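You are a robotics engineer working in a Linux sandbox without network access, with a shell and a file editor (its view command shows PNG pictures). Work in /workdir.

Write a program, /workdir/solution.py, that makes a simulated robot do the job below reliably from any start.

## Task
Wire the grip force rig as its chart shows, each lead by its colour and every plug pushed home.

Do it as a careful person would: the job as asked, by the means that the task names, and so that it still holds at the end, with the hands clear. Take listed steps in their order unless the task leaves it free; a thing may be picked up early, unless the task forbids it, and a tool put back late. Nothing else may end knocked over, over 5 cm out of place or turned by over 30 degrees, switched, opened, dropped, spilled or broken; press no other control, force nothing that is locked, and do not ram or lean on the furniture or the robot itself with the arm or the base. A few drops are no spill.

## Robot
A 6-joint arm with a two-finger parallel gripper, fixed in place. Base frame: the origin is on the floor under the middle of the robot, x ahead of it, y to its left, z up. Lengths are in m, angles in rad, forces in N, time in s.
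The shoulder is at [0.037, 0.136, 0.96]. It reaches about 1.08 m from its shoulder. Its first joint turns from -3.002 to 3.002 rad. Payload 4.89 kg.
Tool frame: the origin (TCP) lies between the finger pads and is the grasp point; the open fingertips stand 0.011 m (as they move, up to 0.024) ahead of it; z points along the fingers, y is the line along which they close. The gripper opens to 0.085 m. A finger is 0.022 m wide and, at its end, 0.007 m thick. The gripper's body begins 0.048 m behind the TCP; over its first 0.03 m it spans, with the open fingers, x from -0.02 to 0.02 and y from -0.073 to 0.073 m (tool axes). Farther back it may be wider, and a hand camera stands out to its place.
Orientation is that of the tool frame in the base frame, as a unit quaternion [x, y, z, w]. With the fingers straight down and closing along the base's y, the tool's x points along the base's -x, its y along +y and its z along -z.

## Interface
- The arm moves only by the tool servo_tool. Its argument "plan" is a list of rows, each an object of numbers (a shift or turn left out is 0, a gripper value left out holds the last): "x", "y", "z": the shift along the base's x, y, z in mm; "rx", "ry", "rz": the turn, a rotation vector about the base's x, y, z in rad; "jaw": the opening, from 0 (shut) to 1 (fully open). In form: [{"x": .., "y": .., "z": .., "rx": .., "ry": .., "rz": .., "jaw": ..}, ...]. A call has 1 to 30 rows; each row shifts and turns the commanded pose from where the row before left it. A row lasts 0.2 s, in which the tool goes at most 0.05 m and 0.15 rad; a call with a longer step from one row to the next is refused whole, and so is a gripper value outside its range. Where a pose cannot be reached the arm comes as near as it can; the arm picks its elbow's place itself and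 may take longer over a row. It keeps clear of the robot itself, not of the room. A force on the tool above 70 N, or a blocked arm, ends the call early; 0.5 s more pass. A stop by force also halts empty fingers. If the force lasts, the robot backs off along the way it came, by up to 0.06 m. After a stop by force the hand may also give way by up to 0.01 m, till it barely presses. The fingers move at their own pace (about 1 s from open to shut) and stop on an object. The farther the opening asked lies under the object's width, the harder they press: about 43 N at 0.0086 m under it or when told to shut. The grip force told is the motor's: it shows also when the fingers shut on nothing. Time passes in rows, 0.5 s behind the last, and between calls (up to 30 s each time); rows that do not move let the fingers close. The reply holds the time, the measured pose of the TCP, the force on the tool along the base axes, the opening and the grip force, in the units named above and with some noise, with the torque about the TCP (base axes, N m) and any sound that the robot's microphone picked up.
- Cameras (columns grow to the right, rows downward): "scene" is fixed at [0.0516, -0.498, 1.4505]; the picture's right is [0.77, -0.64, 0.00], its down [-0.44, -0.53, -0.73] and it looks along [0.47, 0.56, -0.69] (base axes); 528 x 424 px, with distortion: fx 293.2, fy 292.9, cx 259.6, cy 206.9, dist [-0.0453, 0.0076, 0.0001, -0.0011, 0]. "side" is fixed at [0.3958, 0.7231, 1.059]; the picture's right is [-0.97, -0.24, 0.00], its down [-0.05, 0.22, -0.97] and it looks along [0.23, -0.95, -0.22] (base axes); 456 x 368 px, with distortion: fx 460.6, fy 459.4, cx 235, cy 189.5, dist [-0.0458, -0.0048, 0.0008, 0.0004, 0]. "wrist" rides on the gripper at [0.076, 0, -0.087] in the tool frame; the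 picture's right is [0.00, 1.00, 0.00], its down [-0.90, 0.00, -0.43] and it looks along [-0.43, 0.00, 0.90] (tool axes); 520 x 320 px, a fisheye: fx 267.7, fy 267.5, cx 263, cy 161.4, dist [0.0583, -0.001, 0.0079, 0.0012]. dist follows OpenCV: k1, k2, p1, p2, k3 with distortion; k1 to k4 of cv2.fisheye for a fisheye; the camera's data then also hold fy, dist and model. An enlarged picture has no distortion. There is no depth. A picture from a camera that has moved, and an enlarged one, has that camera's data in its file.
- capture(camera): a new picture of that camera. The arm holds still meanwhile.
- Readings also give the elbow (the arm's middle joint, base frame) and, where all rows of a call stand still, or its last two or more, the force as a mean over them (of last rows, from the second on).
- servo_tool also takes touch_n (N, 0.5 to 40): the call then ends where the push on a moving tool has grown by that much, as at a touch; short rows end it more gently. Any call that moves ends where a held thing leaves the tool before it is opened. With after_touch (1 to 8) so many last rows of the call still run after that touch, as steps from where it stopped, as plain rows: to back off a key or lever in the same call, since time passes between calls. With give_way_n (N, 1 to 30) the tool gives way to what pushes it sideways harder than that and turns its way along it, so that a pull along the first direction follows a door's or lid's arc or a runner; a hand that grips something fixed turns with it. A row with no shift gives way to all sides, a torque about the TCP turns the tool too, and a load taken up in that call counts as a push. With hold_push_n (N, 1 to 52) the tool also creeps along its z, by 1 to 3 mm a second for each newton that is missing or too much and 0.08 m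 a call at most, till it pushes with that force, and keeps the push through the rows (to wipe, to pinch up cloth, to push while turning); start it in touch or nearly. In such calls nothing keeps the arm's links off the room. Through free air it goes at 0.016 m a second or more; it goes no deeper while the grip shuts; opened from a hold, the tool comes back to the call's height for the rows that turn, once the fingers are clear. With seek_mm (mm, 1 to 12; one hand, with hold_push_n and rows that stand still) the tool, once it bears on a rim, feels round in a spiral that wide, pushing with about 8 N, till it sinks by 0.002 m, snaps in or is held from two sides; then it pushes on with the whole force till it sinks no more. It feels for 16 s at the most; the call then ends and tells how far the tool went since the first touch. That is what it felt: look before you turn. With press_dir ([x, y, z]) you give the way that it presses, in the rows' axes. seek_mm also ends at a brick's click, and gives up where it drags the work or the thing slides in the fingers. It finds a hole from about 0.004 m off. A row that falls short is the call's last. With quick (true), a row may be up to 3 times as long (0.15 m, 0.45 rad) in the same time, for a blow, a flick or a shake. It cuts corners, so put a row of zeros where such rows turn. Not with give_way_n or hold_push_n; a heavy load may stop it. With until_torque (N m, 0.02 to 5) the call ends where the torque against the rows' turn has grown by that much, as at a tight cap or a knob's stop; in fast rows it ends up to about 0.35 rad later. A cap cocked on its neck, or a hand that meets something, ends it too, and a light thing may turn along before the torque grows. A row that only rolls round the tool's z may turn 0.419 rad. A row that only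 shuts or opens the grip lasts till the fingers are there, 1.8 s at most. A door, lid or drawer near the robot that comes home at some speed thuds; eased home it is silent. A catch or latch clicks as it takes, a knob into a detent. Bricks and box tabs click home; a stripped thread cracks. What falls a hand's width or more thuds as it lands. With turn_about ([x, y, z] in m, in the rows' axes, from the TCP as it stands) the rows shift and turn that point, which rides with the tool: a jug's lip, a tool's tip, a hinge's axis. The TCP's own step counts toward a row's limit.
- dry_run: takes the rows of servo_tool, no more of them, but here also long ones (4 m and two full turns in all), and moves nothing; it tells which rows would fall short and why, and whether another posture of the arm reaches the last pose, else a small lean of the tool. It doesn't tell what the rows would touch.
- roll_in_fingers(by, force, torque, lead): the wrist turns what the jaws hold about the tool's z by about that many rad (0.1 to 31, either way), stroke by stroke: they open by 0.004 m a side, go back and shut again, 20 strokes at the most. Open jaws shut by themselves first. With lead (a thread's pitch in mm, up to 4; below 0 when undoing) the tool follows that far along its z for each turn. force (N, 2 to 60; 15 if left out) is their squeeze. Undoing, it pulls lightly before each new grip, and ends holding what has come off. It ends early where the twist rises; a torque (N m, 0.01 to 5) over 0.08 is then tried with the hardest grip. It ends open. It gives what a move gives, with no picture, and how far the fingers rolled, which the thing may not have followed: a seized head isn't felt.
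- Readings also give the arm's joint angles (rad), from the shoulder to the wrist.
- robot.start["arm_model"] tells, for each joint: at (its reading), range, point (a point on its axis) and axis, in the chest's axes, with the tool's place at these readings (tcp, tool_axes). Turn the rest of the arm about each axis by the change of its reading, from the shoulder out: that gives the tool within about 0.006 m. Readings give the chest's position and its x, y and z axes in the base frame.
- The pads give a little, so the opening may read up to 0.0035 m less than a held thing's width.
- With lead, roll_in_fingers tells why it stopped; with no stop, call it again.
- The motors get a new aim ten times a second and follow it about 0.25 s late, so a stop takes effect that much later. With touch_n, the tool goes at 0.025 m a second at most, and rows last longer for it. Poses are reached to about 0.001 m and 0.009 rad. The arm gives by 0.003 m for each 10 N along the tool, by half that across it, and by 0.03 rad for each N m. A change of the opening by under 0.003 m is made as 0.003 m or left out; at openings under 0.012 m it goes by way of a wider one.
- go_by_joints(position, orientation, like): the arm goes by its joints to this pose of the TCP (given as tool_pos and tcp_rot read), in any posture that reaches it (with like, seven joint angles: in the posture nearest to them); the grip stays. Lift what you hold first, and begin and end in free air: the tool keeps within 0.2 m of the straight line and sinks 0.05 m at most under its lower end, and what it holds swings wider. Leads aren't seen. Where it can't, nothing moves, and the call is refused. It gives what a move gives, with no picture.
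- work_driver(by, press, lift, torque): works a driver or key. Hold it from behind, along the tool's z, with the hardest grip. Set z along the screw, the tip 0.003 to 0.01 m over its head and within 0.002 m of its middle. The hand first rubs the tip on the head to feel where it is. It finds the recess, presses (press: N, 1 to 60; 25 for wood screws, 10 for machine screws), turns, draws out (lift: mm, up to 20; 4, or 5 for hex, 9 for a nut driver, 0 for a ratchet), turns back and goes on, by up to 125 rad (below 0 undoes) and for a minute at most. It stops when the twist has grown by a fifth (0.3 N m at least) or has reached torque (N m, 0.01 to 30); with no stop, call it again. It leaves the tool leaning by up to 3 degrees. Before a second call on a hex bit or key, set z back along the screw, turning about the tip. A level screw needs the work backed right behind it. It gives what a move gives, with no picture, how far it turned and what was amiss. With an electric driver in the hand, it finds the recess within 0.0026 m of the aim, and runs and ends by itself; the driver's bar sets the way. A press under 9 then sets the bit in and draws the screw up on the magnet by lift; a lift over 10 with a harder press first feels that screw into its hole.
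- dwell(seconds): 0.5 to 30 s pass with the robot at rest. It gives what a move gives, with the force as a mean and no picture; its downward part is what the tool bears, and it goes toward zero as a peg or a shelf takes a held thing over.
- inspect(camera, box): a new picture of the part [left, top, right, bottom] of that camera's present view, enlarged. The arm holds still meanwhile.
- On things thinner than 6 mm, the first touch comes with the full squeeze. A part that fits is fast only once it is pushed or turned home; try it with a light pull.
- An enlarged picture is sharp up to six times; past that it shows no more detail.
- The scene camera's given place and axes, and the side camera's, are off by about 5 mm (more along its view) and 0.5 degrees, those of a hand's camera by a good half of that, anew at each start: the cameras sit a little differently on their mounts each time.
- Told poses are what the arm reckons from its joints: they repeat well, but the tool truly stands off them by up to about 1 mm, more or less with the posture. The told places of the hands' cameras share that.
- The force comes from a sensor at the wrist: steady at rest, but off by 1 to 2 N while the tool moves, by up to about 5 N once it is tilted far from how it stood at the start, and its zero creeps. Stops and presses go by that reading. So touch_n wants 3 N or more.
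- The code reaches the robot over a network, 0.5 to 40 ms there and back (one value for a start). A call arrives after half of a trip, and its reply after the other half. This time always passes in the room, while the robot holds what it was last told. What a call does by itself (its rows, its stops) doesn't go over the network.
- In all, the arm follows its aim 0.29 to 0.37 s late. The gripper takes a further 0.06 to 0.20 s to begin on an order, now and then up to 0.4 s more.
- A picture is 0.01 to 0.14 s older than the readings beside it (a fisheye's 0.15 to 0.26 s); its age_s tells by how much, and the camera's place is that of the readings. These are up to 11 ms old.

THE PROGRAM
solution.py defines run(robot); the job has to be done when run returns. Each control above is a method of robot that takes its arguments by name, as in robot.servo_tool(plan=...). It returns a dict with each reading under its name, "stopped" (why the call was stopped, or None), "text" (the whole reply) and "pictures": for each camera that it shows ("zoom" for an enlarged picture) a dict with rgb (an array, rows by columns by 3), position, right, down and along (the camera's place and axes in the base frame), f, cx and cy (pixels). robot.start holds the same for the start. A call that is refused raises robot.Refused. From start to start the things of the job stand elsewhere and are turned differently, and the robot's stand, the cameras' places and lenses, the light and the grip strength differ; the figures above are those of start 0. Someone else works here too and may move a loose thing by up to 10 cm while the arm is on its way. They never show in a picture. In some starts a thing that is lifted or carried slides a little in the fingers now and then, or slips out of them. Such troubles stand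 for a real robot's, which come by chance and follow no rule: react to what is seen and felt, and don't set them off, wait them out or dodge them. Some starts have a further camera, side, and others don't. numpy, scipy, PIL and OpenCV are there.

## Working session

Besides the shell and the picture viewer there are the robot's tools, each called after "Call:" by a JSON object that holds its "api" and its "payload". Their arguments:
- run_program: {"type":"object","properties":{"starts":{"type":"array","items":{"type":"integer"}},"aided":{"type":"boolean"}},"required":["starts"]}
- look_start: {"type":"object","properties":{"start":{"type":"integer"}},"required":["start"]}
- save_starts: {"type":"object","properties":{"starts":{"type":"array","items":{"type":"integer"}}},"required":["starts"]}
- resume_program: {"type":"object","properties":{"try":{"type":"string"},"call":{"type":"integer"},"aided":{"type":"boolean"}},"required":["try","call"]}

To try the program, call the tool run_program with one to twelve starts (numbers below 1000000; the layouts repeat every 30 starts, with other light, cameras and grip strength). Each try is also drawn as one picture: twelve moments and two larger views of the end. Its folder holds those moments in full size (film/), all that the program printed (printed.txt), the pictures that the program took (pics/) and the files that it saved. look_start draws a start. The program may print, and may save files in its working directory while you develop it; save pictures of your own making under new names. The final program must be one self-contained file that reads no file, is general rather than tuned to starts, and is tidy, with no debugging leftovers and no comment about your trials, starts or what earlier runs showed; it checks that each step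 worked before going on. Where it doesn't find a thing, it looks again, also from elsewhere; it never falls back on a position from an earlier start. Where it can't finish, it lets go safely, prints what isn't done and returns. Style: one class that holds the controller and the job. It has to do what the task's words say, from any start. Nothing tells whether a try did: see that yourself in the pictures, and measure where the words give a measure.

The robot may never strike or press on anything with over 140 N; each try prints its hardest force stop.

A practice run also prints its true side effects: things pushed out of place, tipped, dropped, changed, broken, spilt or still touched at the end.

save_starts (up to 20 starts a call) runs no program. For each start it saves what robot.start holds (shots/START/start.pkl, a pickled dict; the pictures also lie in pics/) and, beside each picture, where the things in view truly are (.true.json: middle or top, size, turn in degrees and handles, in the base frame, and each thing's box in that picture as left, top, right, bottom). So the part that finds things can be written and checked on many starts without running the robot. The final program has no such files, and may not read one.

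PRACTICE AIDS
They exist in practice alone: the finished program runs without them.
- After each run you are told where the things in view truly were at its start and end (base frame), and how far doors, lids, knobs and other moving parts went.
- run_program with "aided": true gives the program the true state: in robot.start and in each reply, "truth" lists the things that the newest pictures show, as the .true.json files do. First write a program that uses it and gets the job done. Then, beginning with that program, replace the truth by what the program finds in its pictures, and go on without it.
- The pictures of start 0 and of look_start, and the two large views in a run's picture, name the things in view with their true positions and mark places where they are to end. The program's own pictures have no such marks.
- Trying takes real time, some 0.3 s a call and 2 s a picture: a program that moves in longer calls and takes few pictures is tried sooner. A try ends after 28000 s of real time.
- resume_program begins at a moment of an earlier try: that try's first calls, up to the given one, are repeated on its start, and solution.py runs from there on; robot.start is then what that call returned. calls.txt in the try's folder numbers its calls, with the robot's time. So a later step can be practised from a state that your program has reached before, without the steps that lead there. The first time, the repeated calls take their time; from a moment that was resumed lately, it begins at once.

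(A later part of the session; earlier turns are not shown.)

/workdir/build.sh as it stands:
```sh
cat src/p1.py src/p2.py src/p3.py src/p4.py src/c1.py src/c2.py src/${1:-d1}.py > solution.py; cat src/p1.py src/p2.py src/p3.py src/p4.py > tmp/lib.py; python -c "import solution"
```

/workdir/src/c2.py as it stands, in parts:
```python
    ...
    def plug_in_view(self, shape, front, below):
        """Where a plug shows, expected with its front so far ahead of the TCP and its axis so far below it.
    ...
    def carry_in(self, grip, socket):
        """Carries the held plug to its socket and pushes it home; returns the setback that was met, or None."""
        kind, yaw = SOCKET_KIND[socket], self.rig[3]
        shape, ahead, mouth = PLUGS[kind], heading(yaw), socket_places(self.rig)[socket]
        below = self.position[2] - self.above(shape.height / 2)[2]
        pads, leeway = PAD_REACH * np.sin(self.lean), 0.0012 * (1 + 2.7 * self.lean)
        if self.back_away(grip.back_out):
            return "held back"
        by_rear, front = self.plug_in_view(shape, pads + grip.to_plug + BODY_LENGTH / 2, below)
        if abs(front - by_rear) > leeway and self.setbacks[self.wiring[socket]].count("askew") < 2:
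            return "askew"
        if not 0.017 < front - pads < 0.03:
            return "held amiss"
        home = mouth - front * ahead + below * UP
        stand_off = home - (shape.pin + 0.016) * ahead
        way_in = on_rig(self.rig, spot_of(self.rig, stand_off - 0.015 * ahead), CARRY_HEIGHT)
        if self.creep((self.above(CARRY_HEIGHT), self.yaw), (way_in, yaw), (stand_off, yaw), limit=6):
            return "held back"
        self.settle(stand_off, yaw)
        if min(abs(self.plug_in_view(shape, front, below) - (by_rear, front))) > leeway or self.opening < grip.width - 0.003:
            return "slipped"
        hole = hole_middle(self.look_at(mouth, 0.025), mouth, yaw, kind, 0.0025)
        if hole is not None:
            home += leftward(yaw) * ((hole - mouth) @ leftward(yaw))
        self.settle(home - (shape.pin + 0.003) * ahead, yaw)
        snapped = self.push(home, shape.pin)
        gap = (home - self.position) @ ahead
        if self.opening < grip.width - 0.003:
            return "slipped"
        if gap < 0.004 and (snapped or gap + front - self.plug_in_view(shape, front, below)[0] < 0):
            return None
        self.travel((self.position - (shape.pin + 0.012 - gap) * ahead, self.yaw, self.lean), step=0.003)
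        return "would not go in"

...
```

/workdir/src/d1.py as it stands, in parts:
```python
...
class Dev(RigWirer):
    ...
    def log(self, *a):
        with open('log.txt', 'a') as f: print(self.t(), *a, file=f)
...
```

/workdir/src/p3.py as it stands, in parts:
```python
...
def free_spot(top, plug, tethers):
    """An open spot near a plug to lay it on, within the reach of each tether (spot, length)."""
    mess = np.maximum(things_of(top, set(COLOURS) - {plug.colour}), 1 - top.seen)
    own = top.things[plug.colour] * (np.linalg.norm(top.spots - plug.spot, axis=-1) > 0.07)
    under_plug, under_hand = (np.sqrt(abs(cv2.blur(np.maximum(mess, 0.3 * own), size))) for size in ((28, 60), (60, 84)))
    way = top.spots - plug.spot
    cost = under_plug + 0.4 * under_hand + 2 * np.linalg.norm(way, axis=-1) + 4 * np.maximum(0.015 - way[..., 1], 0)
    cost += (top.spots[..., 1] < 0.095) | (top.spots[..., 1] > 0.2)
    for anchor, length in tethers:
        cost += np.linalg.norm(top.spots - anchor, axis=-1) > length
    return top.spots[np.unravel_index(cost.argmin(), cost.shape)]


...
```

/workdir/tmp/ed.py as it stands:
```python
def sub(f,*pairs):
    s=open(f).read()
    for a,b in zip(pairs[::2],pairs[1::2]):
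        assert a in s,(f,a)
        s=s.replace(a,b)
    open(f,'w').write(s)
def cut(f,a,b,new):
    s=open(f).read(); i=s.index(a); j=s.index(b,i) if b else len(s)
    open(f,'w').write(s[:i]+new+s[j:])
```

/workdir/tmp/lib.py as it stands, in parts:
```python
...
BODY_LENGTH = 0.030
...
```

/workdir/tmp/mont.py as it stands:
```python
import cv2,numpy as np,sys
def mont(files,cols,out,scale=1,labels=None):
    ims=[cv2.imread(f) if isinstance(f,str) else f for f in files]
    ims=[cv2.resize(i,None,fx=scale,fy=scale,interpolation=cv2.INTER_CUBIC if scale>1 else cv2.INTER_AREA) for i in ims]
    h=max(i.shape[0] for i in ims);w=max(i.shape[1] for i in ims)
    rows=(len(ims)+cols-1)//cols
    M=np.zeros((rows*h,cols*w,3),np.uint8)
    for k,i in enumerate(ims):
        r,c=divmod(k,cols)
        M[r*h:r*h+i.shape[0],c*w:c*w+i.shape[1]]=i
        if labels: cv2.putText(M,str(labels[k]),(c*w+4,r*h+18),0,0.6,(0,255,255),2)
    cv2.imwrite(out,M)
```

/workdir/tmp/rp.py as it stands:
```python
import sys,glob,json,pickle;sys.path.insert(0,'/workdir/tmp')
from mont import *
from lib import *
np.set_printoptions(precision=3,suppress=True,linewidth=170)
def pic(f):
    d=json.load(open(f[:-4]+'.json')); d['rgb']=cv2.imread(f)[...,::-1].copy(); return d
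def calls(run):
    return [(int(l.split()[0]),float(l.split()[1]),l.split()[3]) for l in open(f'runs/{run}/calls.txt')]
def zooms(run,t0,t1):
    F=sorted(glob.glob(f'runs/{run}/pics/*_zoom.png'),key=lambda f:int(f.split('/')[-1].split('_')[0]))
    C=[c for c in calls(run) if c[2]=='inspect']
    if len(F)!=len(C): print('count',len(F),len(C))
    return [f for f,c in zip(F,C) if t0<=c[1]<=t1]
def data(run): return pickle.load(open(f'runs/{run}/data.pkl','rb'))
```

```bash
cd /workdir; cat > tmp/lg.sh <<'E'
# short log: drops routine lines
for d in "$@"; do echo "== $d"; grep -v -e ' hole' -e ' see ' runs/$d/log.txt | awk '/ push /{ if ($0 ~ /SEEK|False/) print; else print $1, "  push", $(NF-5), $(NF-4), $(NF-3), $(NF-2); next} {print}' | cut -c1-200; done
E
sh tmp/lg.sh 014_start10 014_start11 014_start21
```

```text
== 014_start10
56 kykydedeww [0.865  0.115  0.7802 0.0023] 0.7798
74 plug yellow 8 [0.656 0.067] -6 0.94 0/0 lean 0.10
113   push -1.4/3 [-17. 6. 0.]
142 plug yellow 9 [0.751 0.079] -30 0.94 0/0 lean 0.35
186   push -1.4/1 [-23. 8. 0.]
211 plug red 4 [0.32  0.078] 30 0.93 0/0
251   push -1.3/2 [-23. 4. 2.]
275 plug red 6 [0.407 0.027] 9 0.91 0/0
318   push -1.8/1 [-16. 5. 1.]
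344 plug blue 7 [0.547 0.11 ] 27 0.95 0/0
385   push -0.8/2 [-14. 7. 1.]
411 plug blue 5 [0.455 0.151] 48 0.95 0/0
454   push -0.9/1 [-19. 4. 3.]
478 plug black 0 [0.007 0.085] 6 0.92 0/0
518   push -1.9/2 [-22. 1. 2.]
543 plug black 2 [0.106 0.052] 0 0.94 0/0
554   lay [0.067 0.095]
564   STOP 4 [0.068 0.1  ] 0.034 [0. 0. 0.] 0.0129 stopped in row 13: the force on the tool changed by as much 
574 SETBACK askew black [0.103 0.053]
590 plug black 2 [0.073 0.084] 3 0.86 CORD 48 0/30
604   lay [0.043 0.099]
624 SETBACK drawn out black [0.072 0.084]
640 plug black 2 [0.046 0.092] 0 0.8 CORD 109 0/30
657   lay [0.054 0.107]
663   STOP 6 [0.027 0.21 ] 0.085 [ 4.  1. -1.] 0.0026 stopped in row 28: the force on the tool changed by as much 
666   STOP 4 [0.027 0.209] 0.032 [ 3. -0.  0.] 0.0026 stopped in row 13: the force on the tool changed by as much 
677 SETBACK drawn out black [0.044 0.092]
693 plug grey 3 [0.191 0.15 ] -36 0.93 0/0
736   push -0.9/-1 [-18. 3. 1.]
762 plug grey 1 [0.041 0.102] 60 0.92 0/0
770   lay [0.047 0.106]
779   STOP 4 [0.047 0.11 ] 0.026 [ 0. -0.  1.] 0.0172 stopped in row 14: the force on the tool changed by as much 
790 SETBACK askew grey [0.043 0.103]
804 plug grey 1 [0.053 0.088] 39 0.92 CORD 43 0/30
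817   lay [0.124 0.103]
837 SETBACK drawn out grey [0.053 0.089]
852 plug grey 1 [0.116 0.11 ] 24 0.93 0/0
889   push -1.7/3 [-15. 3. 3.]
916 plug black 2 [0.092 0.092] -36 0.87 0/0
960   push -3.4/2 [-19. 3. 2.]
989 check [-2.8, -2.0, -3.0, -1.2, -1.8, -1.4, -1.4, -1.4, -1.8, -1.8]
== 014_start11
58 kykydedeww [8.645e-01 2.159e-01 7.787e-01 3.000e-04] 0.7795
76 plug yellow 9 [0.731 0.034] 15 0.93 0/0 lean 0.05
118   push -0.9/-0 [-20. 4. 0.]
142 plug yellow 8 [0.633 0.06 ] -6 0.94 0/0
183   push -0.7/1 [-18. 0. 1.]
206 plug black 2 [0.137 0.062] 36 0.9 0/0
248   push -1.0/-0 [-17. -2. 0.]
273 plug black 0 [0.057 0.121] 48 0.92 0/0
316   push -1.0/-1 [-15. -4. 1.]
338 plug blue 7 [0.531 0.062] -9 0.95 0/0
375   push -0.6/0 [-17. 1. 1.]
396 plug grey 1 [0.245 0.084] 0 0.91 0/0
437   push -0.7/1 [-26. -3. 5.]
459 plug red None [0.292 0.044] 9 0.91 0/0
471   lay [0.225 0.095]
493 SETBACK drawn out red [0.293 0.043]
508 plug grey 3 [0.296 0.179] -78 0.91 0/0
550   push -0.6/3 [-18. -3. 1.]
574 plug red None [0.368 0.045] -12 0.93 0/0
584   lay [0.391 0.095]
605 SETBACK drawn out red [0.368 0.044]
620 plug blue 5 [0.433 0.045] 6 0.95 0/0
662   push -0.3/0 [-17. -0. 3.]
685 plug red 6 [0.39  0.095] -6 0.77 30/58
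738   push -0.9/1 [-25. 1. 1.]
763 plug red 4 [0.273 0.109] 54 0.92 0/0
802   push -1.0/-0 [-17. 0. 3.]
831 check [-2.2, -1.8, -3.0, -2.0, -2.0, -1.6, -1.4, -1.6, -1.6, -1.2]
== 014_start21
57 kykydedeww [8.649e-01 1.145e-01 7.792e-01 5.000e-04] 0.7774
76 plug yellow 9 [0.708 0.08 ] 18 0.95 0/0 lean 0.35
119   push -1.7/-1 [-20. 7. 1.]
145 plug blue 7 [0.566 0.037] 3 0.95 0/0
187   push -0.8/0 [-15. 3. -0.]
212 plug yellow 8 [0.613 0.111] 21 0.94 0/0 lean 0.10
254   push -1.5/1 [-20. 5. -1.]
278 plug blue 5 [0.466 0.044] 0 0.95 0/0
323   push -0.9/1 [-22. 2. 1.]
347 plug grey 3 [0.25  0.028] 0 0.89 0/0
383   push -1.2/2 [-22. 3. 4.]
408 plug grey 1 [0.15  0.029] 0 0.93 0/0
445   push -1.3/2 [-23. -1. 2.]
468 plug red 6 [0.405 0.09 ] 18 0.92 60/88
522   push -0.7/0 [-23. 6. 3.]
546 plug red 4 [0.311 0.116] 45 0.93 0/0
588   push -1.1/1 [-26. 3. 3.]
619 plug black 0 [-0.039  0.104] -24 0.92 0/0
662   push -1.3/-2 [-23. 0. 5.]
689 plug black 2 [0.081 0.136] -48 0.93 0/0
735   push -1.3/2 [-27. 1. 3.]
765 check [-3.0, -1.6, -2.6, -1.4, -1.4, -1.6, -1.6, -1.2, -1.4, -1.0]
```

```bash
cd /workdir && grep -e ' see ' runs/014_start10/log.txt | cut -c1-100; python - <<'E'
import sys;sys.path.insert(0,'tmp')
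from rp import *
D=data('014_start10')
P=[d for d in D if ('close' in d and 540<d['time']<920) or ('pic' in d and (540<d['time']<560 or 765<d['time']<775 or 920<d['time']<935 or 145<d['time']<160))]
mont([cv2.resize((d.get('close') or d['pic'])['rgb'][...,::-1],(320,320)) for d in P],4,'tmp/a.png',labels=[int(d['time']) for d in P])
E
```

```text
84   see 22.4 19.8: [21.2 21.1] 0.0119 [18.7, -1.2, 21.0, 90]
94   see 21.1 19.8: [21.1 21.1] 0.0119 [18.4, -0.2, 20.9, 90]
153   see 27.0 22.2: [28.6 28.5] 0.0119 [26.0, -1.1, 23.4, 90]
165   see 28.5 22.2: [28.9 29.1] 0.0119 [25.1, -0.2, 23.5, 90]
219   see 20.5 19.2: [20.1 19.9] 0.0119 [17.7, -0.8, 20.4, 90]
230   see 19.9 19.2: [20.  19.8] 0.0119 [18.7, -0.3, 20.8, 90]
287   see 20.5 19.5: [21.3 21.7] 0.0119 [18.6, -0.2, 20.7, 91]
299   see 21.7 19.5: [21.1 21.2] 0.0119 [19.1, -0.4, 20.2, 91]
356   see 20.5 19.0: [20.5 20.4] 0.0149 [17.4, -0.2, 19.7, 90]
368   see 20.4 19.0: [20.7 20.6] 0.0149 [18.3, -0.4, 20.4, 90]
423   see 20.5 17.8: [21.2 21. ] 0.0152 [18.7, -0.1, 18.5, 90]
436   see 21.0 17.8: [21.3 20.9] 0.0152 [18.8, -0.8, 19.1, 89]
490   see 20.5 19.2: [20. 20.] 0.0129 [18.1, -0.9, 20.4, 90]
500   see 20.0 19.2: [19.7 19.8] 0.0129 [18.3, -1.3, 20.6, 90]
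554   see 20.5 19.8: [22.2 20.4] 0.0129 [18.6, -0.8, 20.0, 85]
705   see 20.5 20.1: [20.3 20.2] 0.0168 [19.3, -0.8, 21.3, 90]
720   see 20.2 20.1: [20.4 20.2] 0.0168 [18.2, -0.7, 21.8, 90]
770   see 20.5 21.1: [23.1 25.4] 0.0172 [17.9, 0.4, 20.3, 84]
863   see 20.5 20.1: [21.4 20.8] 0.0172 [18.0, -0.8, 20.3, 88]
873   see 20.8 20.1: [21.5 25.6] 0.0168 [18.8, -0.9, 20.4, 88]
929   see 20.5 18.9: [22.5 23. ] 0.0139 [19.8, -0.9, 19.1, 90]
944   see 23.0 18.9: [22.5 23.1] 0.0139 [18.8, -0.9, 19.4, 90]
```

View /workdir/tmp/a.png

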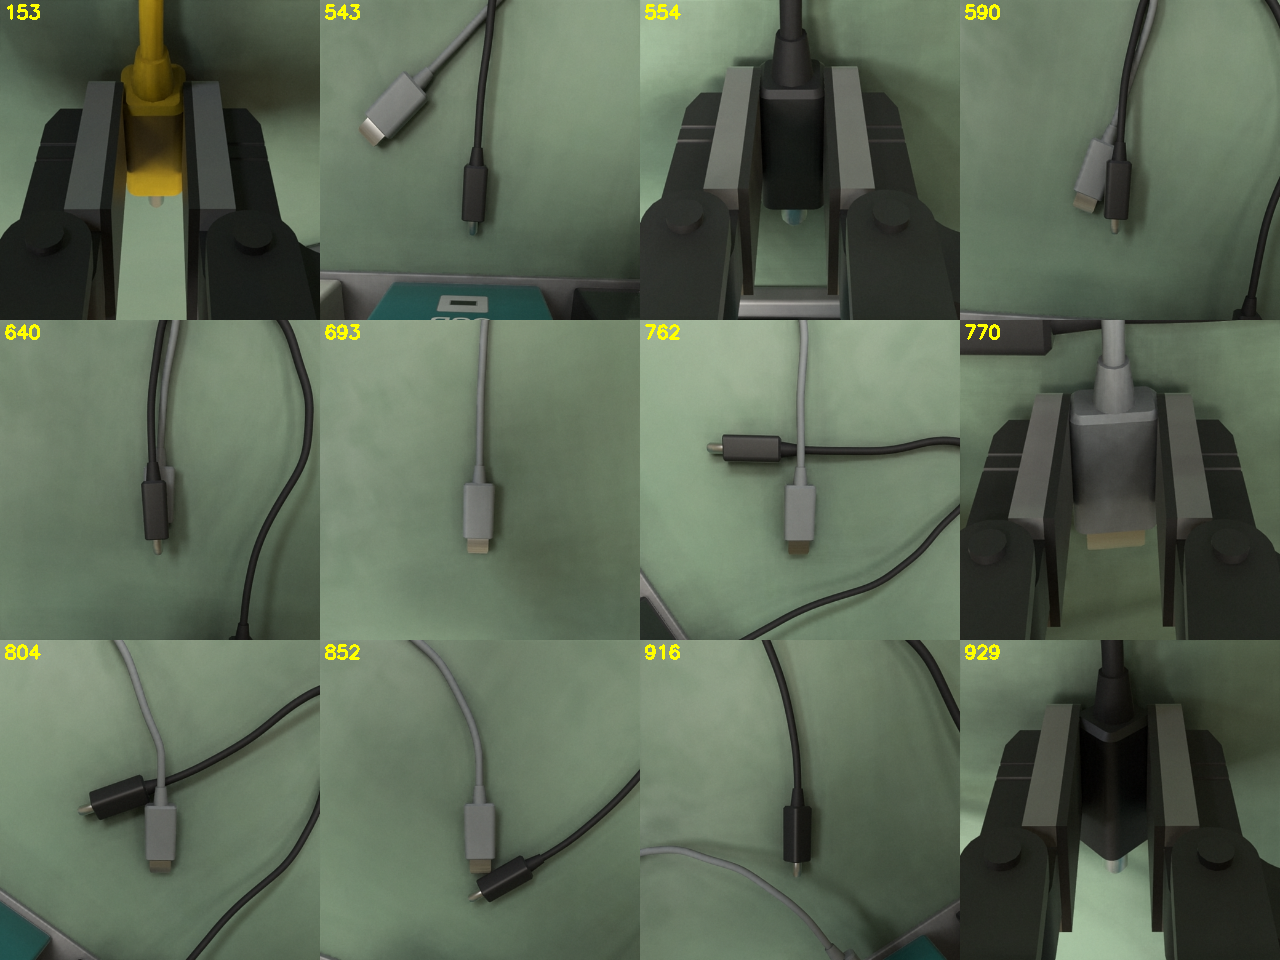

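```bash
cd /workdir && python - <<'E'
import sys;sys.path.insert(0,'tmp')
from ed import *
sub('src/c2.py','''        by_rear, front = self.plug_in_view(shape, pads + grip.to_plug + BODY_LENGTH / 2, below)
        if abs(front - by_rear) > leeway and self.setbacks[self.wiring[socket]].count("askew") < 2:
            return "askew"
''','''        expected = pads + grip.to_plug + BODY_LENGTH / 2
        fronts = self.plug_in_view(shape, expected, below)
        front = np.median([expected, *fronts])
        if np.ptp(fronts) > 2.5 * leeway and self.setbacks[self.wiring[socket]].count("askew") < 2:
            return "askew"
''','''        if min(abs(self.plug_in_view(shape, front, below) - (by_rear, front))) > leeway or self.opening < grip.width - 0.003:
''','''        if min(abs(self.plug_in_view(shape, expected, below) - fronts)) > leeway or self.opening < grip.width - 0.003:
''','''(snapped or gap + front - self.plug_in_view(shape, front, below)[0] < 0)''','''(snapped or gap + fronts[0] - self.plug_in_view(shape, expected, below)[0] < 0)''')
sub('src/p3.py','under_plug + 0.4 * under_hand + 2 * np','under_plug + 0.7 * under_hand + 1.7 * np')
E
sh build.sh
```

```text
(no output)
```

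Call:
{"api": "run_program", "payload": {"starts": [1,2,3,4,5,6,7,8,9,12,13,14], "aided": true}}

```text
start 1: the program ran to its end; ended at 726 s after 418 calls; force stops 0; side effects: none; picture: runs/015_start1/film.png
truly, at the start (base frame, m): black lead middle [0.695, 0.205, 0.743]; black plug middle [0.798, 0.224, 0.746], turned -108.0 degrees; black plug middle [0.767, 0.129, 0.746], turned -108.0 degrees; grey lead middle [0.709, 0.04, 0.743]; grey plug middle [0.809, 0.069, 0.745], turned -103.0 degrees; grey plug middle [0.787, -0.029, 0.745], turned -103.0 degrees; red lead middle [0.644, -0.106, 0.743]; red plug middle [0.747, -0.082, 0.746], turned -105.0 degrees; red plug middle [0.722, -0.179, 0.746], turned -105.0 degrees; blue lead middle [0.682, -0.342, 0.743]; blue plug middle [0.741, -0.254, 0.746], turned -62.0 degrees; blue plug middle [0.788, -0.342, 0.746], turned -62.0 degrees; yellow lead middle [0.619, -0.38, 0.744]; yellow plug middle [0.699, -0.311, 0.746], turned -77.0 degrees; yellow plug middle [0.721, -0.409, 0.746], turned -78.0 degrees
truly, at the end (base frame, m): black lead middle [0.775, 0.108, 0.77]; black plug middle [0.85, 0.215, 0.778], turned -89.0 degrees; black plug middle [0.85, 0.0, 0.779], turned -91.0 degrees; grey lead middle [0.765, 0.028, 0.764]; grey plug middle [0.85, 0.105, 0.778], turned -90.0 degrees; grey plug middle [0.85, -0.05, 0.778], turned -90.0 degrees; red lead middle [0.763, -0.173, 0.766]; red plug middle [0.852, -0.1, 0.778], turned -90.0 degrees; red plug middle [0.852, -0.245, 0.778], turned -90.0 degrees; blue lead middle [0.769, -0.242, 0.765]; blue plug middle [0.852, -0.15, 0.778], turned -90.0 degrees; blue plug middle [0.852, -0.335, 0.778], turned -91.0 degrees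; yellow lead middle [0.76, -0.436, 0.764]; yellow plug middle [0.852, -0.389, 0.778], turned -90.0 degrees; yellow plug middle [0.852, -0.482, 0.778], turned -90.0 degrees

start 2: the program ran to its end; ended at 918 s after 493 calls; force stops 0; side effects: none; picture: runs/015_start2/film.png
truly, at the start (base frame, m): black lead middle [0.658, 0.173, 0.743]; black plug middle [0.72, 0.256, 0.746], turned -65.0 degrees; black plug middle [0.762, 0.165, 0.746], turned -65.0 degrees; grey lead middle [0.593, -0.093, 0.743]; grey plug middle [0.683, -0.04, 0.745], turned -89.0 degrees; grey plug middle [0.685, -0.141, 0.745], turned -88.0 degrees; red lead middle [0.699, -0.149, 0.743]; red plug middle [0.786, -0.088, 0.746], turned -83.0 degrees; red plug middle [0.798, -0.188, 0.746], turned -83.0 degrees; blue lead middle [0.556, -0.263, 0.743]; blue plug middle [0.645, -0.206, 0.746], turned -86.0 degrees; blue plug middle [0.653, -0.305, 0.746], turned -85.0 degrees; yellow lead middle [0.692, -0.367, 0.743]; yellow plug middle [0.788, -0.322, 0.746], turned -93.0 degrees; yellow plug middle [0.783, -0.422, 0.746], turned -93.0 degrees
truly, at the end (base frame, m): black lead middle [0.726, 0.107, 0.767]; black plug middle [0.8, 0.215, 0.778], turned -89.0 degrees; black plug middle [0.8, 0.0, 0.778], turned -91.0 degrees; grey lead middle [0.718, 0.031, 0.766]; grey plug middle [0.8, 0.104, 0.778], turned -88.0 degrees; grey plug middle [0.8, -0.05, 0.778], turned -90.0 degrees; red lead middle [0.714, -0.176, 0.762]; red plug middle [0.802, -0.1, 0.778], turned -90.0 degrees; red plug middle [0.802, -0.245, 0.778], turned -90.0 degrees; blue lead middle [0.719, -0.242, 0.767]; blue plug middle [0.802, -0.15, 0.778], turned -90.0 degrees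; blue plug middle [0.802, -0.335, 0.778], turned -90.0 degrees; yellow lead middle [0.71, -0.436, 0.763]; yellow plug middle [0.802, -0.389, 0.778], turned -90.0 degrees; yellow plug middle [0.802, -0.482, 0.778], turned -90.0 degrees; wiring chart middle [1.061, -0.137, 0.873], turned -81.0 degrees

start 3: the program ran to its end; ended at 748 s after 427 calls; force stops 0; side effects: none; picture: runs/015_start3/film.png
truly, at the start (base frame, m): black lead middle [0.505, 0.084, 0.743]; black plug middle [0.571, 0.165, 0.746], turned -68.0 degrees; black plug middle [0.609, 0.073, 0.746], turned -68.0 degrees; grey lead middle [0.62, -0.023, 0.743]; grey plug middle [0.709, 0.031, 0.745], turned -88.0 degrees; grey plug middle [0.713, -0.069, 0.745], turned -88.0 degrees; red lead middle [0.618, -0.234, 0.743]; red plug middle [0.676, -0.146, 0.746], turned -61.0 degrees; red plug middle [0.725, -0.234, 0.746], turned -61.0 degrees; blue lead middle [0.582, -0.356, 0.743]; blue plug middle [0.652, -0.287, 0.746], turned -76.0 degrees; blue plug middle [0.691, -0.372, 0.746], turned -75.0 degrees; yellow lead middle [0.626, -0.452, 0.743]; yellow plug middle [0.732, -0.445, 0.746], turned -115.0 degrees; yellow plug middle [0.691, -0.536, 0.746], turned -115.0 degrees
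truly, at the end (base frame, m): black lead middle [0.675, 0.058, 0.77]; black plug middle [0.75, 0.165, 0.778], turned -90.0 degrees; black plug middle [0.75, -0.05, 0.778], turned -90.0 degrees; grey lead middle [0.665, -0.022, 0.765]; grey plug middle [0.75, 0.055, 0.778], turned -90.0 degrees; grey plug middle [0.75, -0.1, 0.778], turned -91.0 degrees; red lead middle [0.664, -0.222, 0.763]; red plug middle [0.752, -0.15, 0.778], turned -90.0 degrees; red plug middle [0.752, -0.295, 0.778], turned -90.0 degrees; blue lead middle [0.669, -0.292, 0.767]; blue plug middle [0.752, -0.2, 0.778], turned -90.0 degrees; blue plug middle [0.752, -0.385, 0.778], turned -90.0 degrees; yellow lead middle [0.66, -0.486, 0.764]; yellow plug middle [0.752, -0.439, 0.778], turned -90.0 degrees; yellow plug middle [0.752, -0.532, 0.778], turned -90.0 degrees

start 4: the program ran to its end; ended at 730 s after 434 calls; force stops 0; side effects: none; picture: runs/015_start4/film.png
truly, at the start (base frame, m): black lead middle [0.598, 0.129, 0.743]; black plug middle [0.68, 0.194, 0.746], turned -80.0 degrees; black plug middle [0.697, 0.095, 0.747], turned -81.0 degrees; grey lead middle [0.681, 0.097, 0.743]; grey plug middle [0.785, 0.11, 0.745], turned -112.0 degrees; grey plug middle [0.748, 0.017, 0.745], turned -112.0 degrees; red lead middle [0.718, -0.076, 0.743]; red plug middle [0.822, -0.057, 0.746], turned -107.0 degrees; red plug middle [0.793, -0.152, 0.746], turned -107.0 degrees; blue lead middle [0.662, -0.277, 0.743]; blue plug middle [0.713, -0.184, 0.746], turned -57.0 degrees; blue plug middle [0.767, -0.268, 0.746], turned -57.0 degrees; yellow lead middle [0.703, -0.388, 0.743]; yellow plug middle [0.806, -0.362, 0.746], turned -104.0 degrees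; yellow plug middle [0.782, -0.459, 0.746], turned -104.0 degrees
truly, at the end (base frame, m): black lead middle [0.774, 0.158, 0.769]; black plug middle [0.85, 0.264, 0.778], turned -89.0 degrees; black plug middle [0.85, 0.051, 0.778], turned -92.0 degrees; grey lead middle [0.764, 0.078, 0.767]; grey plug middle [0.85, 0.155, 0.778], turned -89.0 degrees; grey plug middle [0.85, 0.0, 0.779], turned -90.0 degrees; red lead middle [0.764, -0.122, 0.763]; red plug middle [0.852, -0.05, 0.778], turned -90.0 degrees; red plug middle [0.852, -0.195, 0.778], turned -90.0 degrees; blue lead middle [0.769, -0.192, 0.767]; blue plug middle [0.852, -0.1, 0.778], turned -90.0 degrees; blue plug middle [0.852, -0.285, 0.778], turned -90.0 degrees; yellow lead middle [0.76, -0.386, 0.764]; yellow plug middle [0.852, -0.339, 0.778], turned -90.0 degrees; yellow plug middle [0.852, -0.432, 0.778], turned -90.0 degrees; wiring chart middle [1.135, -0.179, 0.873], turned -93.0 degrees

start 5: the program ran to its end; ended at 795 s after 440 calls; force stops 0; side effects: none; picture: runs/015_start5/film.png
truly, at the start (base frame, m): black lead middle [0.546, 0.169, 0.743]; black plug middle [0.614, 0.248, 0.746], turned -70.0 degrees; black plug middle [0.649, 0.154, 0.746], turned -70.0 degrees; grey lead middle [0.586, -0.105, 0.744]; grey plug middle [0.657, -0.029, 0.745], turned -72.0 degrees; grey plug middle [0.688, -0.124, 0.745], turned -72.0 degrees; red lead middle [0.625, -0.137, 0.743]; red plug middle [0.715, -0.081, 0.746], turned -86.0 degrees; red plug middle [0.722, -0.181, 0.746], turned -86.0 degrees; blue lead middle [0.571, -0.322, 0.743]; blue plug middle [0.651, -0.252, 0.746], turned -77.0 degrees; blue plug middle [0.673, -0.35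, 0.746], turned -77.0 degrees; yellow lead middle [0.576, -0.482, 0.743]; yellow plug middle [0.648, -0.405, 0.746], turned -71.0 degrees; yellow plug middle [0.68, -0.499, 0.746], turned -71.0 degrees
truly, at the end (base frame, m): black lead middle [0.676, 0.107, 0.767]; black plug middle [0.75, 0.215, 0.778], turned -89.0 degrees; black plug middle [0.75, 0.0, 0.778], turned -90.0 degrees; grey lead middle [0.664, 0.027, 0.766]; grey plug middle [0.75, 0.105, 0.778], turned -89.0 degrees; grey plug middle [0.75, -0.05, 0.778], turned -90.0 degrees; red lead middle [0.664, -0.173, 0.763]; red plug middle [0.752, -0.1, 0.778], turned -90.0 degrees; red plug middle [0.752, -0.245, 0.778], turned -90.0 degrees; blue lead middle [0.669, -0.242, 0.767]; blue plug middle [0.752, -0.15, 0.778], turned -90.0 degrees; blue plug middle [0.752, -0.335, 0.778], turned -91.0 degrees; yellow lead middle [0.66, -0.436, 0.763]; yellow plug middle [0.752, -0.389, 0.778], turned -90.0 degrees; yellow plug middle [0.752, -0.482, 0.778], turned -90.0 degrees

start 6: the program ran to its end; ended at 926 s after 510 calls; force stops 0; side effects: none; picture: runs/015_start6/film.png
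truly, at the start (base frame, m): black lead middle [0.705, 0.13, 0.743]; black plug middle [0.793, 0.185, 0.746], turned -87.0 degrees; black plug middle [0.799, 0.085, 0.746], turned -87.0 degrees; grey lead middle [0.721, -0.031, 0.743]; grey plug middle [0.81, 0.023, 0.745], turned -87.0 degrees; grey plug middle [0.814, -0.076, 0.745], turned -87.0 degrees; red lead middle [0.728, -0.265, 0.743]; red plug middle [0.795, -0.183, 0.746], turned -67.0 degrees; red plug middle [0.834, -0.275, 0.746], turned -67.0 degrees; blue lead middle [0.607, -0.255, 0.743]; blue plug middle [0.685, -0.182, 0.746], turned -75.0 degrees; blue plug middle [0.711, -0.279, 0.746], turned -75.0 degrees; yellow lead middle [0.609, -0.436, 0.743]; yellow plug middle [0.715, -0.428, 0.746], turned -114.0 degrees; yellow plug middle [0.674, -0.52, 0.746], turned -114.0 degrees
truly, at the end (base frame, m): black lead middle [0.775, 0.057, 0.768]; black plug middle [0.85, 0.165, 0.778], turned -90.0 degrees; black plug middle [0.85, -0.05, 0.778], turned -90.0 degrees; grey lead middle [0.764, -0.021, 0.763]; grey plug middle [0.85, 0.055, 0.778], turned -90.0 degrees; grey plug middle [0.849, -0.1, 0.778], turned -91.0 degrees; red lead middle [0.768, -0.22, 0.759]; red plug middle [0.852, -0.15, 0.778], turned -90.0 degrees; red plug middle [0.852, -0.295, 0.778], turned -90.0 degrees; blue lead middle [0.769, -0.293, 0.766]; blue plug middle [0.852, -0.201, 0.778], turned -89.0 degrees; blue plug middle [0.852, -0.385, 0.778], turned -91.0 degrees; yellow lead middle [0.76, -0.486, 0.764]; yellow plug middle [0.852, -0.439, 0.778], turned -90.0 degrees; yellow plug middle [0.852, -0.532, 0.778], turned -90.0 degrees

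start 7: the program ran to its end; ended at 768 s after 440 calls; force stops 0; side effects: none; picture: runs/015_start7/film.png
truly, at the start (base frame, m): black lead middle [0.671, 0.08, 0.743]; black plug middle [0.757, 0.139, 0.746], turned -84.0 degrees; black plug middle [0.767, 0.039, 0.746], turned -84.0 degrees; grey lead middle [0.588, -0.061, 0.744]; grey plug middle [0.676, -0.013, 0.745], turned -91.0 degrees; grey plug middle [0.683, -0.104, 0.745], turned -88.0 degrees; red lead middle [0.632, -0.087, 0.743]; red plug middle [0.734, -0.069, 0.746], turned -109.0 degrees; red plug middle [0.707, -0.165, 0.746], turned -108.0 degrees; blue lead middle [0.631, -0.225, 0.743]; blue plug middle [0.737, -0.228, 0.746], turned -120.0 degrees; blue plug middle [0.686, -0.315, 0.746], turned -120.0 degrees; yellow lead middle [0.65, -0.5, 0.743]; yellow plug middle [0.724, -0.424, 0.746], turned -72.0 degrees; yellow plug middle [0.754, -0.519, 0.746], turned -72.0 degrees
truly, at the end (base frame, m): black lead middle [0.727, 0.109, 0.764]; black plug middle [0.8, 0.215, 0.778], turned -90.0 degrees; black plug middle [0.8, 0.0, 0.778], turned -91.0 degrees; grey lead middle [0.714, 0.028, 0.766]; grey plug middle [0.8, 0.105, 0.778], turned -90.0 degrees; grey plug middle [0.8, -0.05, 0.778], turned -91.0 degrees; red lead middle [0.713, -0.173, 0.764]; red plug middle [0.802, -0.1, 0.778], turned -90.0 degrees; red plug middle [0.802, -0.245, 0.778], turned -90.0 degrees; blue lead middle [0.766, -0.251, 0.818]; blue plug middle [0.802, -0.151, 0.778], turned -88.0 degrees; blue plug middle [0.802, -0.335, 0.778], turned -90.0 degrees; yellow lead middle [0.71, -0.436, 0.764]; yellow plug middle [0.802, -0.389, 0.778], turned -90.0 degrees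; yellow plug middle [0.802, -0.482, 0.778], turned -90.0 degrees; wiring chart middle [1.091, -0.148, 0.873], turned -87.0 degrees

start 8: the program ran to its end; ended at 844 s after 470 calls; force stops 0; side effects: none; picture: runs/015_start8/film.png
truly, at the start (base frame, m): black lead middle [0.684, 0.178, 0.743]; black plug middle [0.778, 0.222, 0.746], turned -94.0 degrees; black plug middle [0.772, 0.122, 0.746], turned -94.0 degrees; grey lead middle [0.655, -0.149, 0.744]; grey plug middle [0.733, -0.08, 0.745], turned -77.0 degrees; grey plug middle [0.755, -0.177, 0.745], turned -77.0 degrees; red lead middle [0.613, -0.11, 0.743]; red plug middle [0.684, -0.032, 0.746], turned -70.0 degrees; red plug middle [0.718, -0.126, 0.746], turned -70.0 degrees; blue lead middle [0.631, -0.339, 0.743]; blue plug middle [0.726, -0.292, 0.746], turned -92.0 degrees; blue plug middle [0.722, -0.392, 0.746], turned -92.0 degrees; yellow lead middle [0.688, -0.478, 0.743]; yellow plug middle [0.784, -0.431, 0.746], turned -92.0 degrees; yellow plug middle [0.78, -0.531, 0.746], turned -92.0 degrees
truly, at the end (base frame, m): black lead middle [0.725, 0.057, 0.769]; black plug middle [0.8, 0.165, 0.778], turned -90.0 degrees; black plug middle [0.8, -0.05, 0.778], turned -91.0 degrees; grey lead middle [0.715, -0.021, 0.764]; grey plug middle [0.8, 0.055, 0.778], turned -89.0 degrees; grey plug middle [0.8, -0.1, 0.778], turned -90.0 degrees; red lead middle [0.775, -0.248, 0.772]; red plug middle [0.802, -0.15, 0.778], turned -89.0 degrees; red plug middle [0.802, -0.295, 0.778], turned -90.0 degrees; blue lead middle [0.719, -0.292, 0.766]; blue plug middle [0.802, -0.2, 0.778], turned -90.0 degrees; blue plug middle [0.802, -0.385, 0.778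], turned -90.0 degrees; yellow lead middle [0.71, -0.485, 0.764]; yellow plug middle [0.802, -0.439, 0.778], turned -91.0 degrees; yellow plug middle [0.802, -0.532, 0.778], turned -90.0 degrees; wiring chart middle [1.068, -0.296, 0.873], turned -77.0 degrees

start 9: the program ran to its end; ended at 1009 s after 550 calls; force stops 0; side effects: none; picture: runs/015_start9/film.png
truly, at the start (base frame, m): black lead middle [0.687, 0.1, 0.743]; black plug middle [0.763, 0.17, 0.746], turned -76.0 degrees; black plug middle [0.788, 0.074, 0.746], turned -76.0 degrees; grey lead middle [0.664, -0.068, 0.743]; grey plug middle [0.737, 0.006, 0.745], turned -73.0 degrees; grey plug middle [0.766, -0.089, 0.745], turned -73.0 degrees; red lead middle [0.608, -0.132, 0.744]; red plug middle [0.68, -0.054, 0.746], turned -70.0 degrees; red plug middle [0.713, -0.149, 0.746], turned -71.0 degrees; blue lead middle [0.592, -0.319, 0.744]; blue plug middle [0.687, -0.272, 0.746], turned -91.0 degrees; blue plug middle [0.684, -0.371, 0.747], turned -93.0 degrees; yellow lead middle [0.668, -0.388, 0.743]; yellow plug middle [0.774, -0.373, 0.746], turned -110.0 degrees; yellow plug middle [0.739, -0.467, 0.746], turned -110.0 degrees
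truly, at the end (base frame, m): black lead middle [0.726, 0.059, 0.765]; black plug middle [0.8, 0.165, 0.778], turned -89.0 degrees; black plug middle [0.8, -0.05, 0.778], turned -91.0 degrees; grey lead middle [0.716, -0.024, 0.76]; grey plug middle [0.8, 0.055, 0.778], turned -90.0 degrees; grey plug middle [0.8, -0.1, 0.778], turned -91.0 degrees; red lead middle [0.713, -0.222, 0.764]; red plug middle [0.802, -0.15, 0.778], turned -90.0 degrees; red plug middle [0.802, -0.295, 0.778], turned -90.0 degrees; blue lead middle [0.725, -0.303, 0.765]; blue plug middle [0.802, -0.201, 0.778], turned -88.0 degrees; blue plug middle [0.802, -0.385, 0.779], turned -90.0 degrees; yellow lead middle [0.711, -0.489, 0.76]; yellow plug middle [0.802, -0.439, 0.778], turned -90.0 degrees; yellow plug middle [0.802, -0.532, 0.778], turned -90.0 degrees; wiring chart middle [1.089, -0.209, 0.873], turned -81.0 degrees

start 12: the program ran to its end; ended at 954 s after 496 calls; force stops 0; side effects: none; picture: runs/015_start12/film.png
truly, at the start (base frame, m): black lead middle [0.651, 0.114, 0.743]; black plug middle [0.743, 0.164, 0.746], turned -90.0 degrees; black plug middle [0.742, 0.064, 0.746], turned -90.0 degrees; grey lead middle [0.757, 0.076, 0.745]; grey plug middle [0.857, 0.13, 0.745], turned -103.0 degrees; grey plug middle [0.834, 0.032, 0.745], turned -103.0 degrees; red lead middle [0.767, 0.065, 0.743]; red plug middle [0.873, 0.079, 0.746], turned -110.0 degrees; red plug middle [0.838, -0.015, 0.746], turned -110.0 degrees; blue lead middle [0.733, -0.188, 0.743]; blue plug middle [0.839, -0.193, 0.746], turned -121.0 degrees; blue plug middle [0.787, -0.279, 0.746], turned -121.0 degrees; yellow lead middle [0.714, -0.392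, 0.743]; yellow plug middle [0.82, -0.378, 0.746], turned -111.0 degrees; yellow plug middle [0.784, -0.472, 0.746], turned -111.0 degrees
truly, at the end (base frame, m): black lead middle [0.824, 0.158, 0.773]; black plug middle [0.9, 0.265, 0.778], turned -89.0 degrees; black plug middle [0.9, 0.05, 0.778], turned -91.0 degrees; grey lead middle [0.822, 0.059, 0.762]; grey plug middle [0.899, 0.154, 0.778], turned -88.0 degrees; grey plug middle [0.9, 0.0, 0.777], turned -90.0 degrees; red lead middle [0.815, -0.127, 0.759]; red plug middle [0.902, -0.05, 0.778], turned -90.0 degrees; red plug middle [0.902, -0.195, 0.778], turned -90.0 degrees; blue lead middle [0.82, -0.192, 0.763]; blue plug middle [0.902, -0.1, 0.778], turned -90.0 degrees; blue plug middle [0.902, -0.285, 0.778], turned -91.0 degrees; yellow lead middle [0.81, -0.386, 0.763]; yellow plug middle [0.902, -0.339, 0.778], turned -90.0 degrees; yellow plug middle [0.902, -0.432, 0.778], turned -90.0 degrees

start 13: the program ran to its end; ended at 781 s after 449 calls; force stops 0; side effects: none; picture: runs/015_start13/film.png
truly, at the start (base frame, m): black lead middle [0.667, 0.1, 0.743]; black plug middle [0.771, 0.102, 0.746], turned -118.0 degrees; black plug middle [0.725, 0.013, 0.746], turned -118.0 degrees; grey lead middle [0.624, -0.161, 0.744]; grey plug middle [0.721, -0.118, 0.745], turned -94.0 degrees; grey plug middle [0.71, -0.218, 0.745], turned -94.0 degrees; red lead middle [0.648, -0.204, 0.743]; red plug middle [0.749, -0.172, 0.746], turned -100.0 degrees; red plug middle [0.732, -0.27, 0.746], turned -101.0 degrees; blue lead middle [0.553, -0.325, 0.743]; blue plug middle [0.658, -0.317, 0.746], turned -114.0 degrees; blue plug middle [0.618,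 -0.408, 0.746], turned -114.0 degrees; yellow lead middle [0.635, -0.611, 0.743]; yellow plug middle [0.694, -0.523, 0.746], turned -62.0 degrees; yellow plug middle [0.741, -0.611, 0.746], turned -62.0 degrees
truly, at the end (base frame, m): black lead middle [0.728, 0.01, 0.763]; black plug middle [0.8, 0.115, 0.778], turned -90.0 degrees; black plug middle [0.8, -0.1, 0.778], turned -90.0 degrees; grey lead middle [0.716, -0.073, 0.761]; grey plug middle [0.8, 0.005, 0.778], turned -90.0 degrees; grey plug middle [0.8, -0.15, 0.778], turned -90.0 degrees; red lead middle [0.714, -0.273, 0.763]; red plug middle [0.802, -0.2, 0.778], turned -90.0 degrees; red plug middle [0.802, -0.345, 0.778], turned -90.0 degrees; blue lead middle [0.719, -0.343, 0.767]; blue plug middle [0.802, -0.25, 0.778], turned -90.0 degrees; blue plug middle [0.802, -0.435, 0.778], turned -90.0 degrees; yellow lead middle [0.71, -0.536, 0.763]; yellow plug middle [0.802, -0.489, 0.778], turned -90.0 degrees; yellow plug middle [0.802, -0.582, 0.778], turned -90.0 degrees; wiring chart middle [1.074, -0.252, 0.873], turned -104.0 degrees

start 14: the program ran to its end; ended at 753 s after 448 calls; force stops 0; side effects: none; picture: runs/015_start14/film.png
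truly, at the start (base frame, m): black lead middle [0.58, 0.101, 0.744]; black plug middle [0.676, 0.136, 0.746], turned -101.0 degrees; black plug middle [0.663, 0.034, 0.746], turned -101.0 degrees; grey lead middle [0.593, 0.011, 0.743]; grey plug middle [0.666, 0.086, 0.745], turned -76.0 degrees; grey plug middle [0.696, -0.013, 0.745], turned -73.0 degrees; red lead middle [0.583, -0.104, 0.743]; red plug middle [0.686, -0.079, 0.746], turned -104.0 degrees; red plug middle [0.661, -0.176, 0.746], turned -104.0 degrees; blue lead middle [0.617, -0.323, 0.744]; blue plug middle [0.667, -0.237, 0.746], turned -67.0 degrees; blue plug middle [0.733, -0.327, 0.746], turned -67.0 degrees; yellow lead middle [0.595, -0.336, 0.743]; yellow plug middle [0.699, -0.298, 0.746], turned -95.0 degrees; yellow plug middle [0.678, -0.395, 0.746], turned -96.0 degrees
truly, at the end (base frame, m): black lead middle [0.676, 0.111, 0.764]; black plug middle [0.75, 0.215, 0.777], turned -89.0 degrees; black plug middle [0.75, 0.001, 0.778], turned -92.0 degrees; grey lead middle [0.664, 0.028, 0.765]; grey plug middle [0.75, 0.105, 0.778], turned -90.0 degrees; grey plug middle [0.75, -0.05, 0.778], turned -91.0 degrees; red lead middle [0.663, -0.172, 0.768]; red plug middle [0.752, -0.1, 0.778], turned -90.0 degrees; red plug middle [0.752, -0.245, 0.778], turned -90.0 degrees; blue lead middle [0.671, -0.251, 0.766]; blue plug middle [0.752, -0.15, 0.778], turned -89.0 degrees; blue plug middle [0.752, -0.335, 0.778], turned -90.0 degrees; yellow lead middle [0.681, -0.396, 0.765]; yellow plug middle [0.752, -0.389, 0.778], turned -90.0 degrees; yellow plug middle [0.752, -0.482, 0.778], turned -91.0 degrees; wiring chart middle [1.05, -0.225, 0.873], turned -101.0 degrees
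```

```bash
cd /workdir; cat > tmp/lg2.sh <<'E'
# only the unusual lines
for d in "$@"; do echo "== $d $(grep -m1 ky runs/$d/log.txt | awk '{print $(NF-2), $NF}') maxpush $(grep ' push ' runs/$d/log.txt | sed 's/.*\[ *-\([0-9]*\)\..*/\1/' | sort -n | tail -1)"; grep -v -e ' hole' -e ' see ' -e ky -e '  lay ' runs/$d/log.txt | awk '/ push /{ if ($0 ~ /SEEK|False/) print; next} / plug /{ if ($0 ~ / 0\/0( lean.*)?$/ && $0 !~ /CORD|None/) next} {print}' | cut -c1-210 | sed 's/stopped in row [0-9]*: the force on the tool changed.*/touch/'; done
E
sh tmp/lg2.sh $(cd runs; ls -d 015_*)
```

```text
== 015_start1 7.792e-01 0.7783 maxpush 26
646 plug red 6 [0.41  0.136] -48 0.92 0/28
726 check [-2.8, -2.6, -2.6, -2.2, -1.8, -1.8, -2.4, -1.6, -1.4, -1.4]
== 015_start12 0.7805 0.7789 maxpush 41
489   STOP 4 [0.282 0.087] 0.033 [ 1. -0.  5.] 0.0208 touch
489   hold failed 0.0208 -0.03324450821104552 touch
500 SETBACK missed red [0.283 0.081]
718 plug grey 3 [0.354 0.115] -84 0.92 45/73
730   hold failed 0.0024 -0.02554450821104548 None
744 SETBACK missed grey [0.354 0.114]
763 plug grey 3 [0.364 0.116] -90 0.92 crowded 45/73
773   hold failed 0.0024 -0.029244508211045517 None
788 SETBACK missed grey [0.364 0.115]
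807 plug grey 3 [0.372 0.117] -96 0.92 CORD 48 0/30
830   STOP 6 [0.313 0.184] 0.085 [ 3.  4. -0.] 0.0024 touch
841   STOP 4 [0.313 0.184] 0.11 [ 2.  3. -0.] 0.0128 touch
856 SETBACK drawn out grey [0.372 0.116]
954 check [-4.0, -1.6, -3.2, -1.6, -1.8, -1.6, -1.6, -1.4, -1.4, -0.6]
== 015_start13 7.795e-01 0.7784 maxpush 30
387 plug grey 1 [0.196 0.052] -3 0.87 CORD 58 0/30
420 SETBACK drawn out grey [0.196 0.051]
435 plug grey 1 [0.191 0.073] 6 0.75 35/63
634 plug blue 5 [0.431 0.157] -24 0.95 15/43
781 check [-2.8, -2.4, -2.8, -2.2, -2.2, -1.6, -2.6, -1.6, -1.6, -1.6]
== 015_start14 7.789e-01 0.7775 maxpush 25
260 plug red 6 [0.392 0.104] -15 0.78 20/48
346   STOP 6 [0.515 0.072] 0.085 [-0.  1. -0.] 0.0 stopped in row 13: the held thing left the tool; the command
354 SETBACK held back yellow [0.514 0.067]
680 plug grey 1 [0.129 0.093] 33 0.83 45/73
753 check [-3.0, -2.4, -2.2, -2.0, -2.4, -1.8, -2.2, -1.8, -2.0, -2.2]
== 015_start2 0.7788 0.7769 maxpush 21
334   push 7.3/4 7.0/13 7.4/2 SEEK2.7/8 2.6/7 2.4/12 0.6/16 0.5/21 -3.2/21! -3.3/21 -2.9/3 [-21.  -1.   6.] -0.07 True
569 plug grey 3 [0.338 0.14 ] -81 0.92 40/68
580   hold failed 0.0061 -0.025750672735547542 None
594 SETBACK missed grey [0.336 0.14 ]
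612 plug grey 3 [0.347 0.134] -78 0.92 crowded 40/68
626   hold failed 0.0071 -0.029750672735547545 None
640 SETBACK missed grey [0.345 0.134]
658 plug grey 3 [0.354 0.131] -81 0.92 CORD 39 0/30
694 SETBACK drawn out grey [0.353 0.131]
918 check [-4.0, -2.4, -3.0, -1.8, -2.2, -1.6, -2.0, -1.6, -1.6, -1.6]
== 015_start3 0.7793 0.7792 maxpush 26
414 plug blue 5 [0.451 0.112] 24 0.82 10/38
674 plug black 2 [0.116 0.125] -42 0.91 0/28
748 check [-2.4, -3.0, -2.6, -2.0, -2.4, -1.6, -1.8, -1.8, -1.4, -1.2]
== 015_start4 7.795e-01 0.7771 maxpush 22
730 check [-3.2, -1.8, -3.0, -1.8, -1.8, -1.4, -2.2, -1.6, -1.4, -1.8]
== 015_start5 0.7792 0.7772 maxpush 24
478 plug red None [0.296 0.051] 3 0.94 0/0
510 SETBACK drawn out red [0.296 0.051]
795 check [-4.0, -2.4, -3.8, -2.0, -2.0, -1.8, -1.6, -1.6, -1.6, -1.6]
== 015_start6 7.792e-01 0.7773 maxpush 26
608 plug blue 7 [0.464 0.09 ] -21 0.73 35/35
618   hold failed 0.0068 -0.024853249498450136 None
632 SETBACK missed blue [0.463 0.091]
647 plug blue 7 [0.473 0.068] -24 0.73 crowded 35/63
688 SETBACK held amiss blue [0.471 0.071]
770 plug red 4 [0.352 0.071] 39 0.92 CORD 78 0/30
778   hold failed 0.0016 -0.026253249498450093 None
789 SETBACK cord missed red [0.352 0.07 ]
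804 plug red 4 [0.352 0.071] 39 0.92 CORD 78 0/30
839 SETBACK drawn out red [0.352 0.071]
926 check [-3.0, -2.4, -2.2, -0.4, -2.0, -1.6, -1.6, -1.6, -1.4, -1.2]
== 015_start7 7.789e-01 0.7772 maxpush 25
544 plug grey 1 [0.151 0.089] 24 0.87 35/63
738   STOP 4 [0.459 0.023] 0.155 [-0.  0. -0.] 0.0216 touch
768 check [-3.8, -1.8, -3.0, -1.4, -2.0, -1.2, -1.6, -1.8, -1.6, -1.8]
== 015_start8 7.789e-01 0.7798 maxpush 25
461 plug red 4 [0.197 0.132] 21 0.8 25/53
668 plug red 6 [0.302 0.046] 66 0.87 CORD 116 0/30
693   STOP 6 [0.298 0.204] 0.085 [ 4.  0. -0.] 0.0029 touch
696   STOP 4 [0.299 0.204] 0.039 [5. 0. 1.] 0.0029 touch
707 SETBACK drawn out red [0.305 0.045]
739   STOP 6 [0.371 0.072] 0.085 [ 0.  1. -0.] 0.012 touch
746   STOP 4 [0.33  0.102] 0.029 [-0.  1.  4.] 0.012 touch
757 SETBACK held back red [0.317 0.07 ]
844 check [-2.8, -2.6, -3.0, -2.0, -2.0, -1.6, -2.6, -1.6, -1.6, -1.6]
== 015_start9 0.78 0.7783 maxpush 49
77 plug black None [0.091 0.027] 15 0.92 0/0
111 SETBACK drawn out black [0.091 0.027]
315 plug grey None [0.254 0.048] 18 0.93 0/0
349 SETBACK drawn out grey [0.254 0.047]
584 plug grey 1 [0.163 0.1  ] 36 0.78 20/48
722 plug blue 7 [0.573 0.116] -69 0.95 45/73
736   hold failed 0.0033 -0.025638946656817763 None
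750 SETBACK missed blue [0.572 0.116]
768 plug blue 7 [0.587 0.108] -69 0.94 crowded 60/88
780   hold failed 0.0059 -0.029938946656817844 None
795 SETBACK missed blue [0.585 0.109]
813 plug blue 7 [0.599 0.103] -69 0.93 CORD 68 0/30
821   STOP 4 [0.535 0.129] 0.027 [-1.  0.  4.] 0.0133 touch
835   STOP 6 [0.516 0.216] 0.085 [ 4.  3. -1.] 0.0033 touch
838   STOP 4 [0.514 0.215] 0.028 [5. 4. 1.] 0.0033 touch
849 SETBACK drawn out blue [0.597 0.104]
1009 check [-3.0, -2.0, -2.2, -1.0, -1.6, -1.0, -1.4, -1.6, -1.4, -1.2]
```

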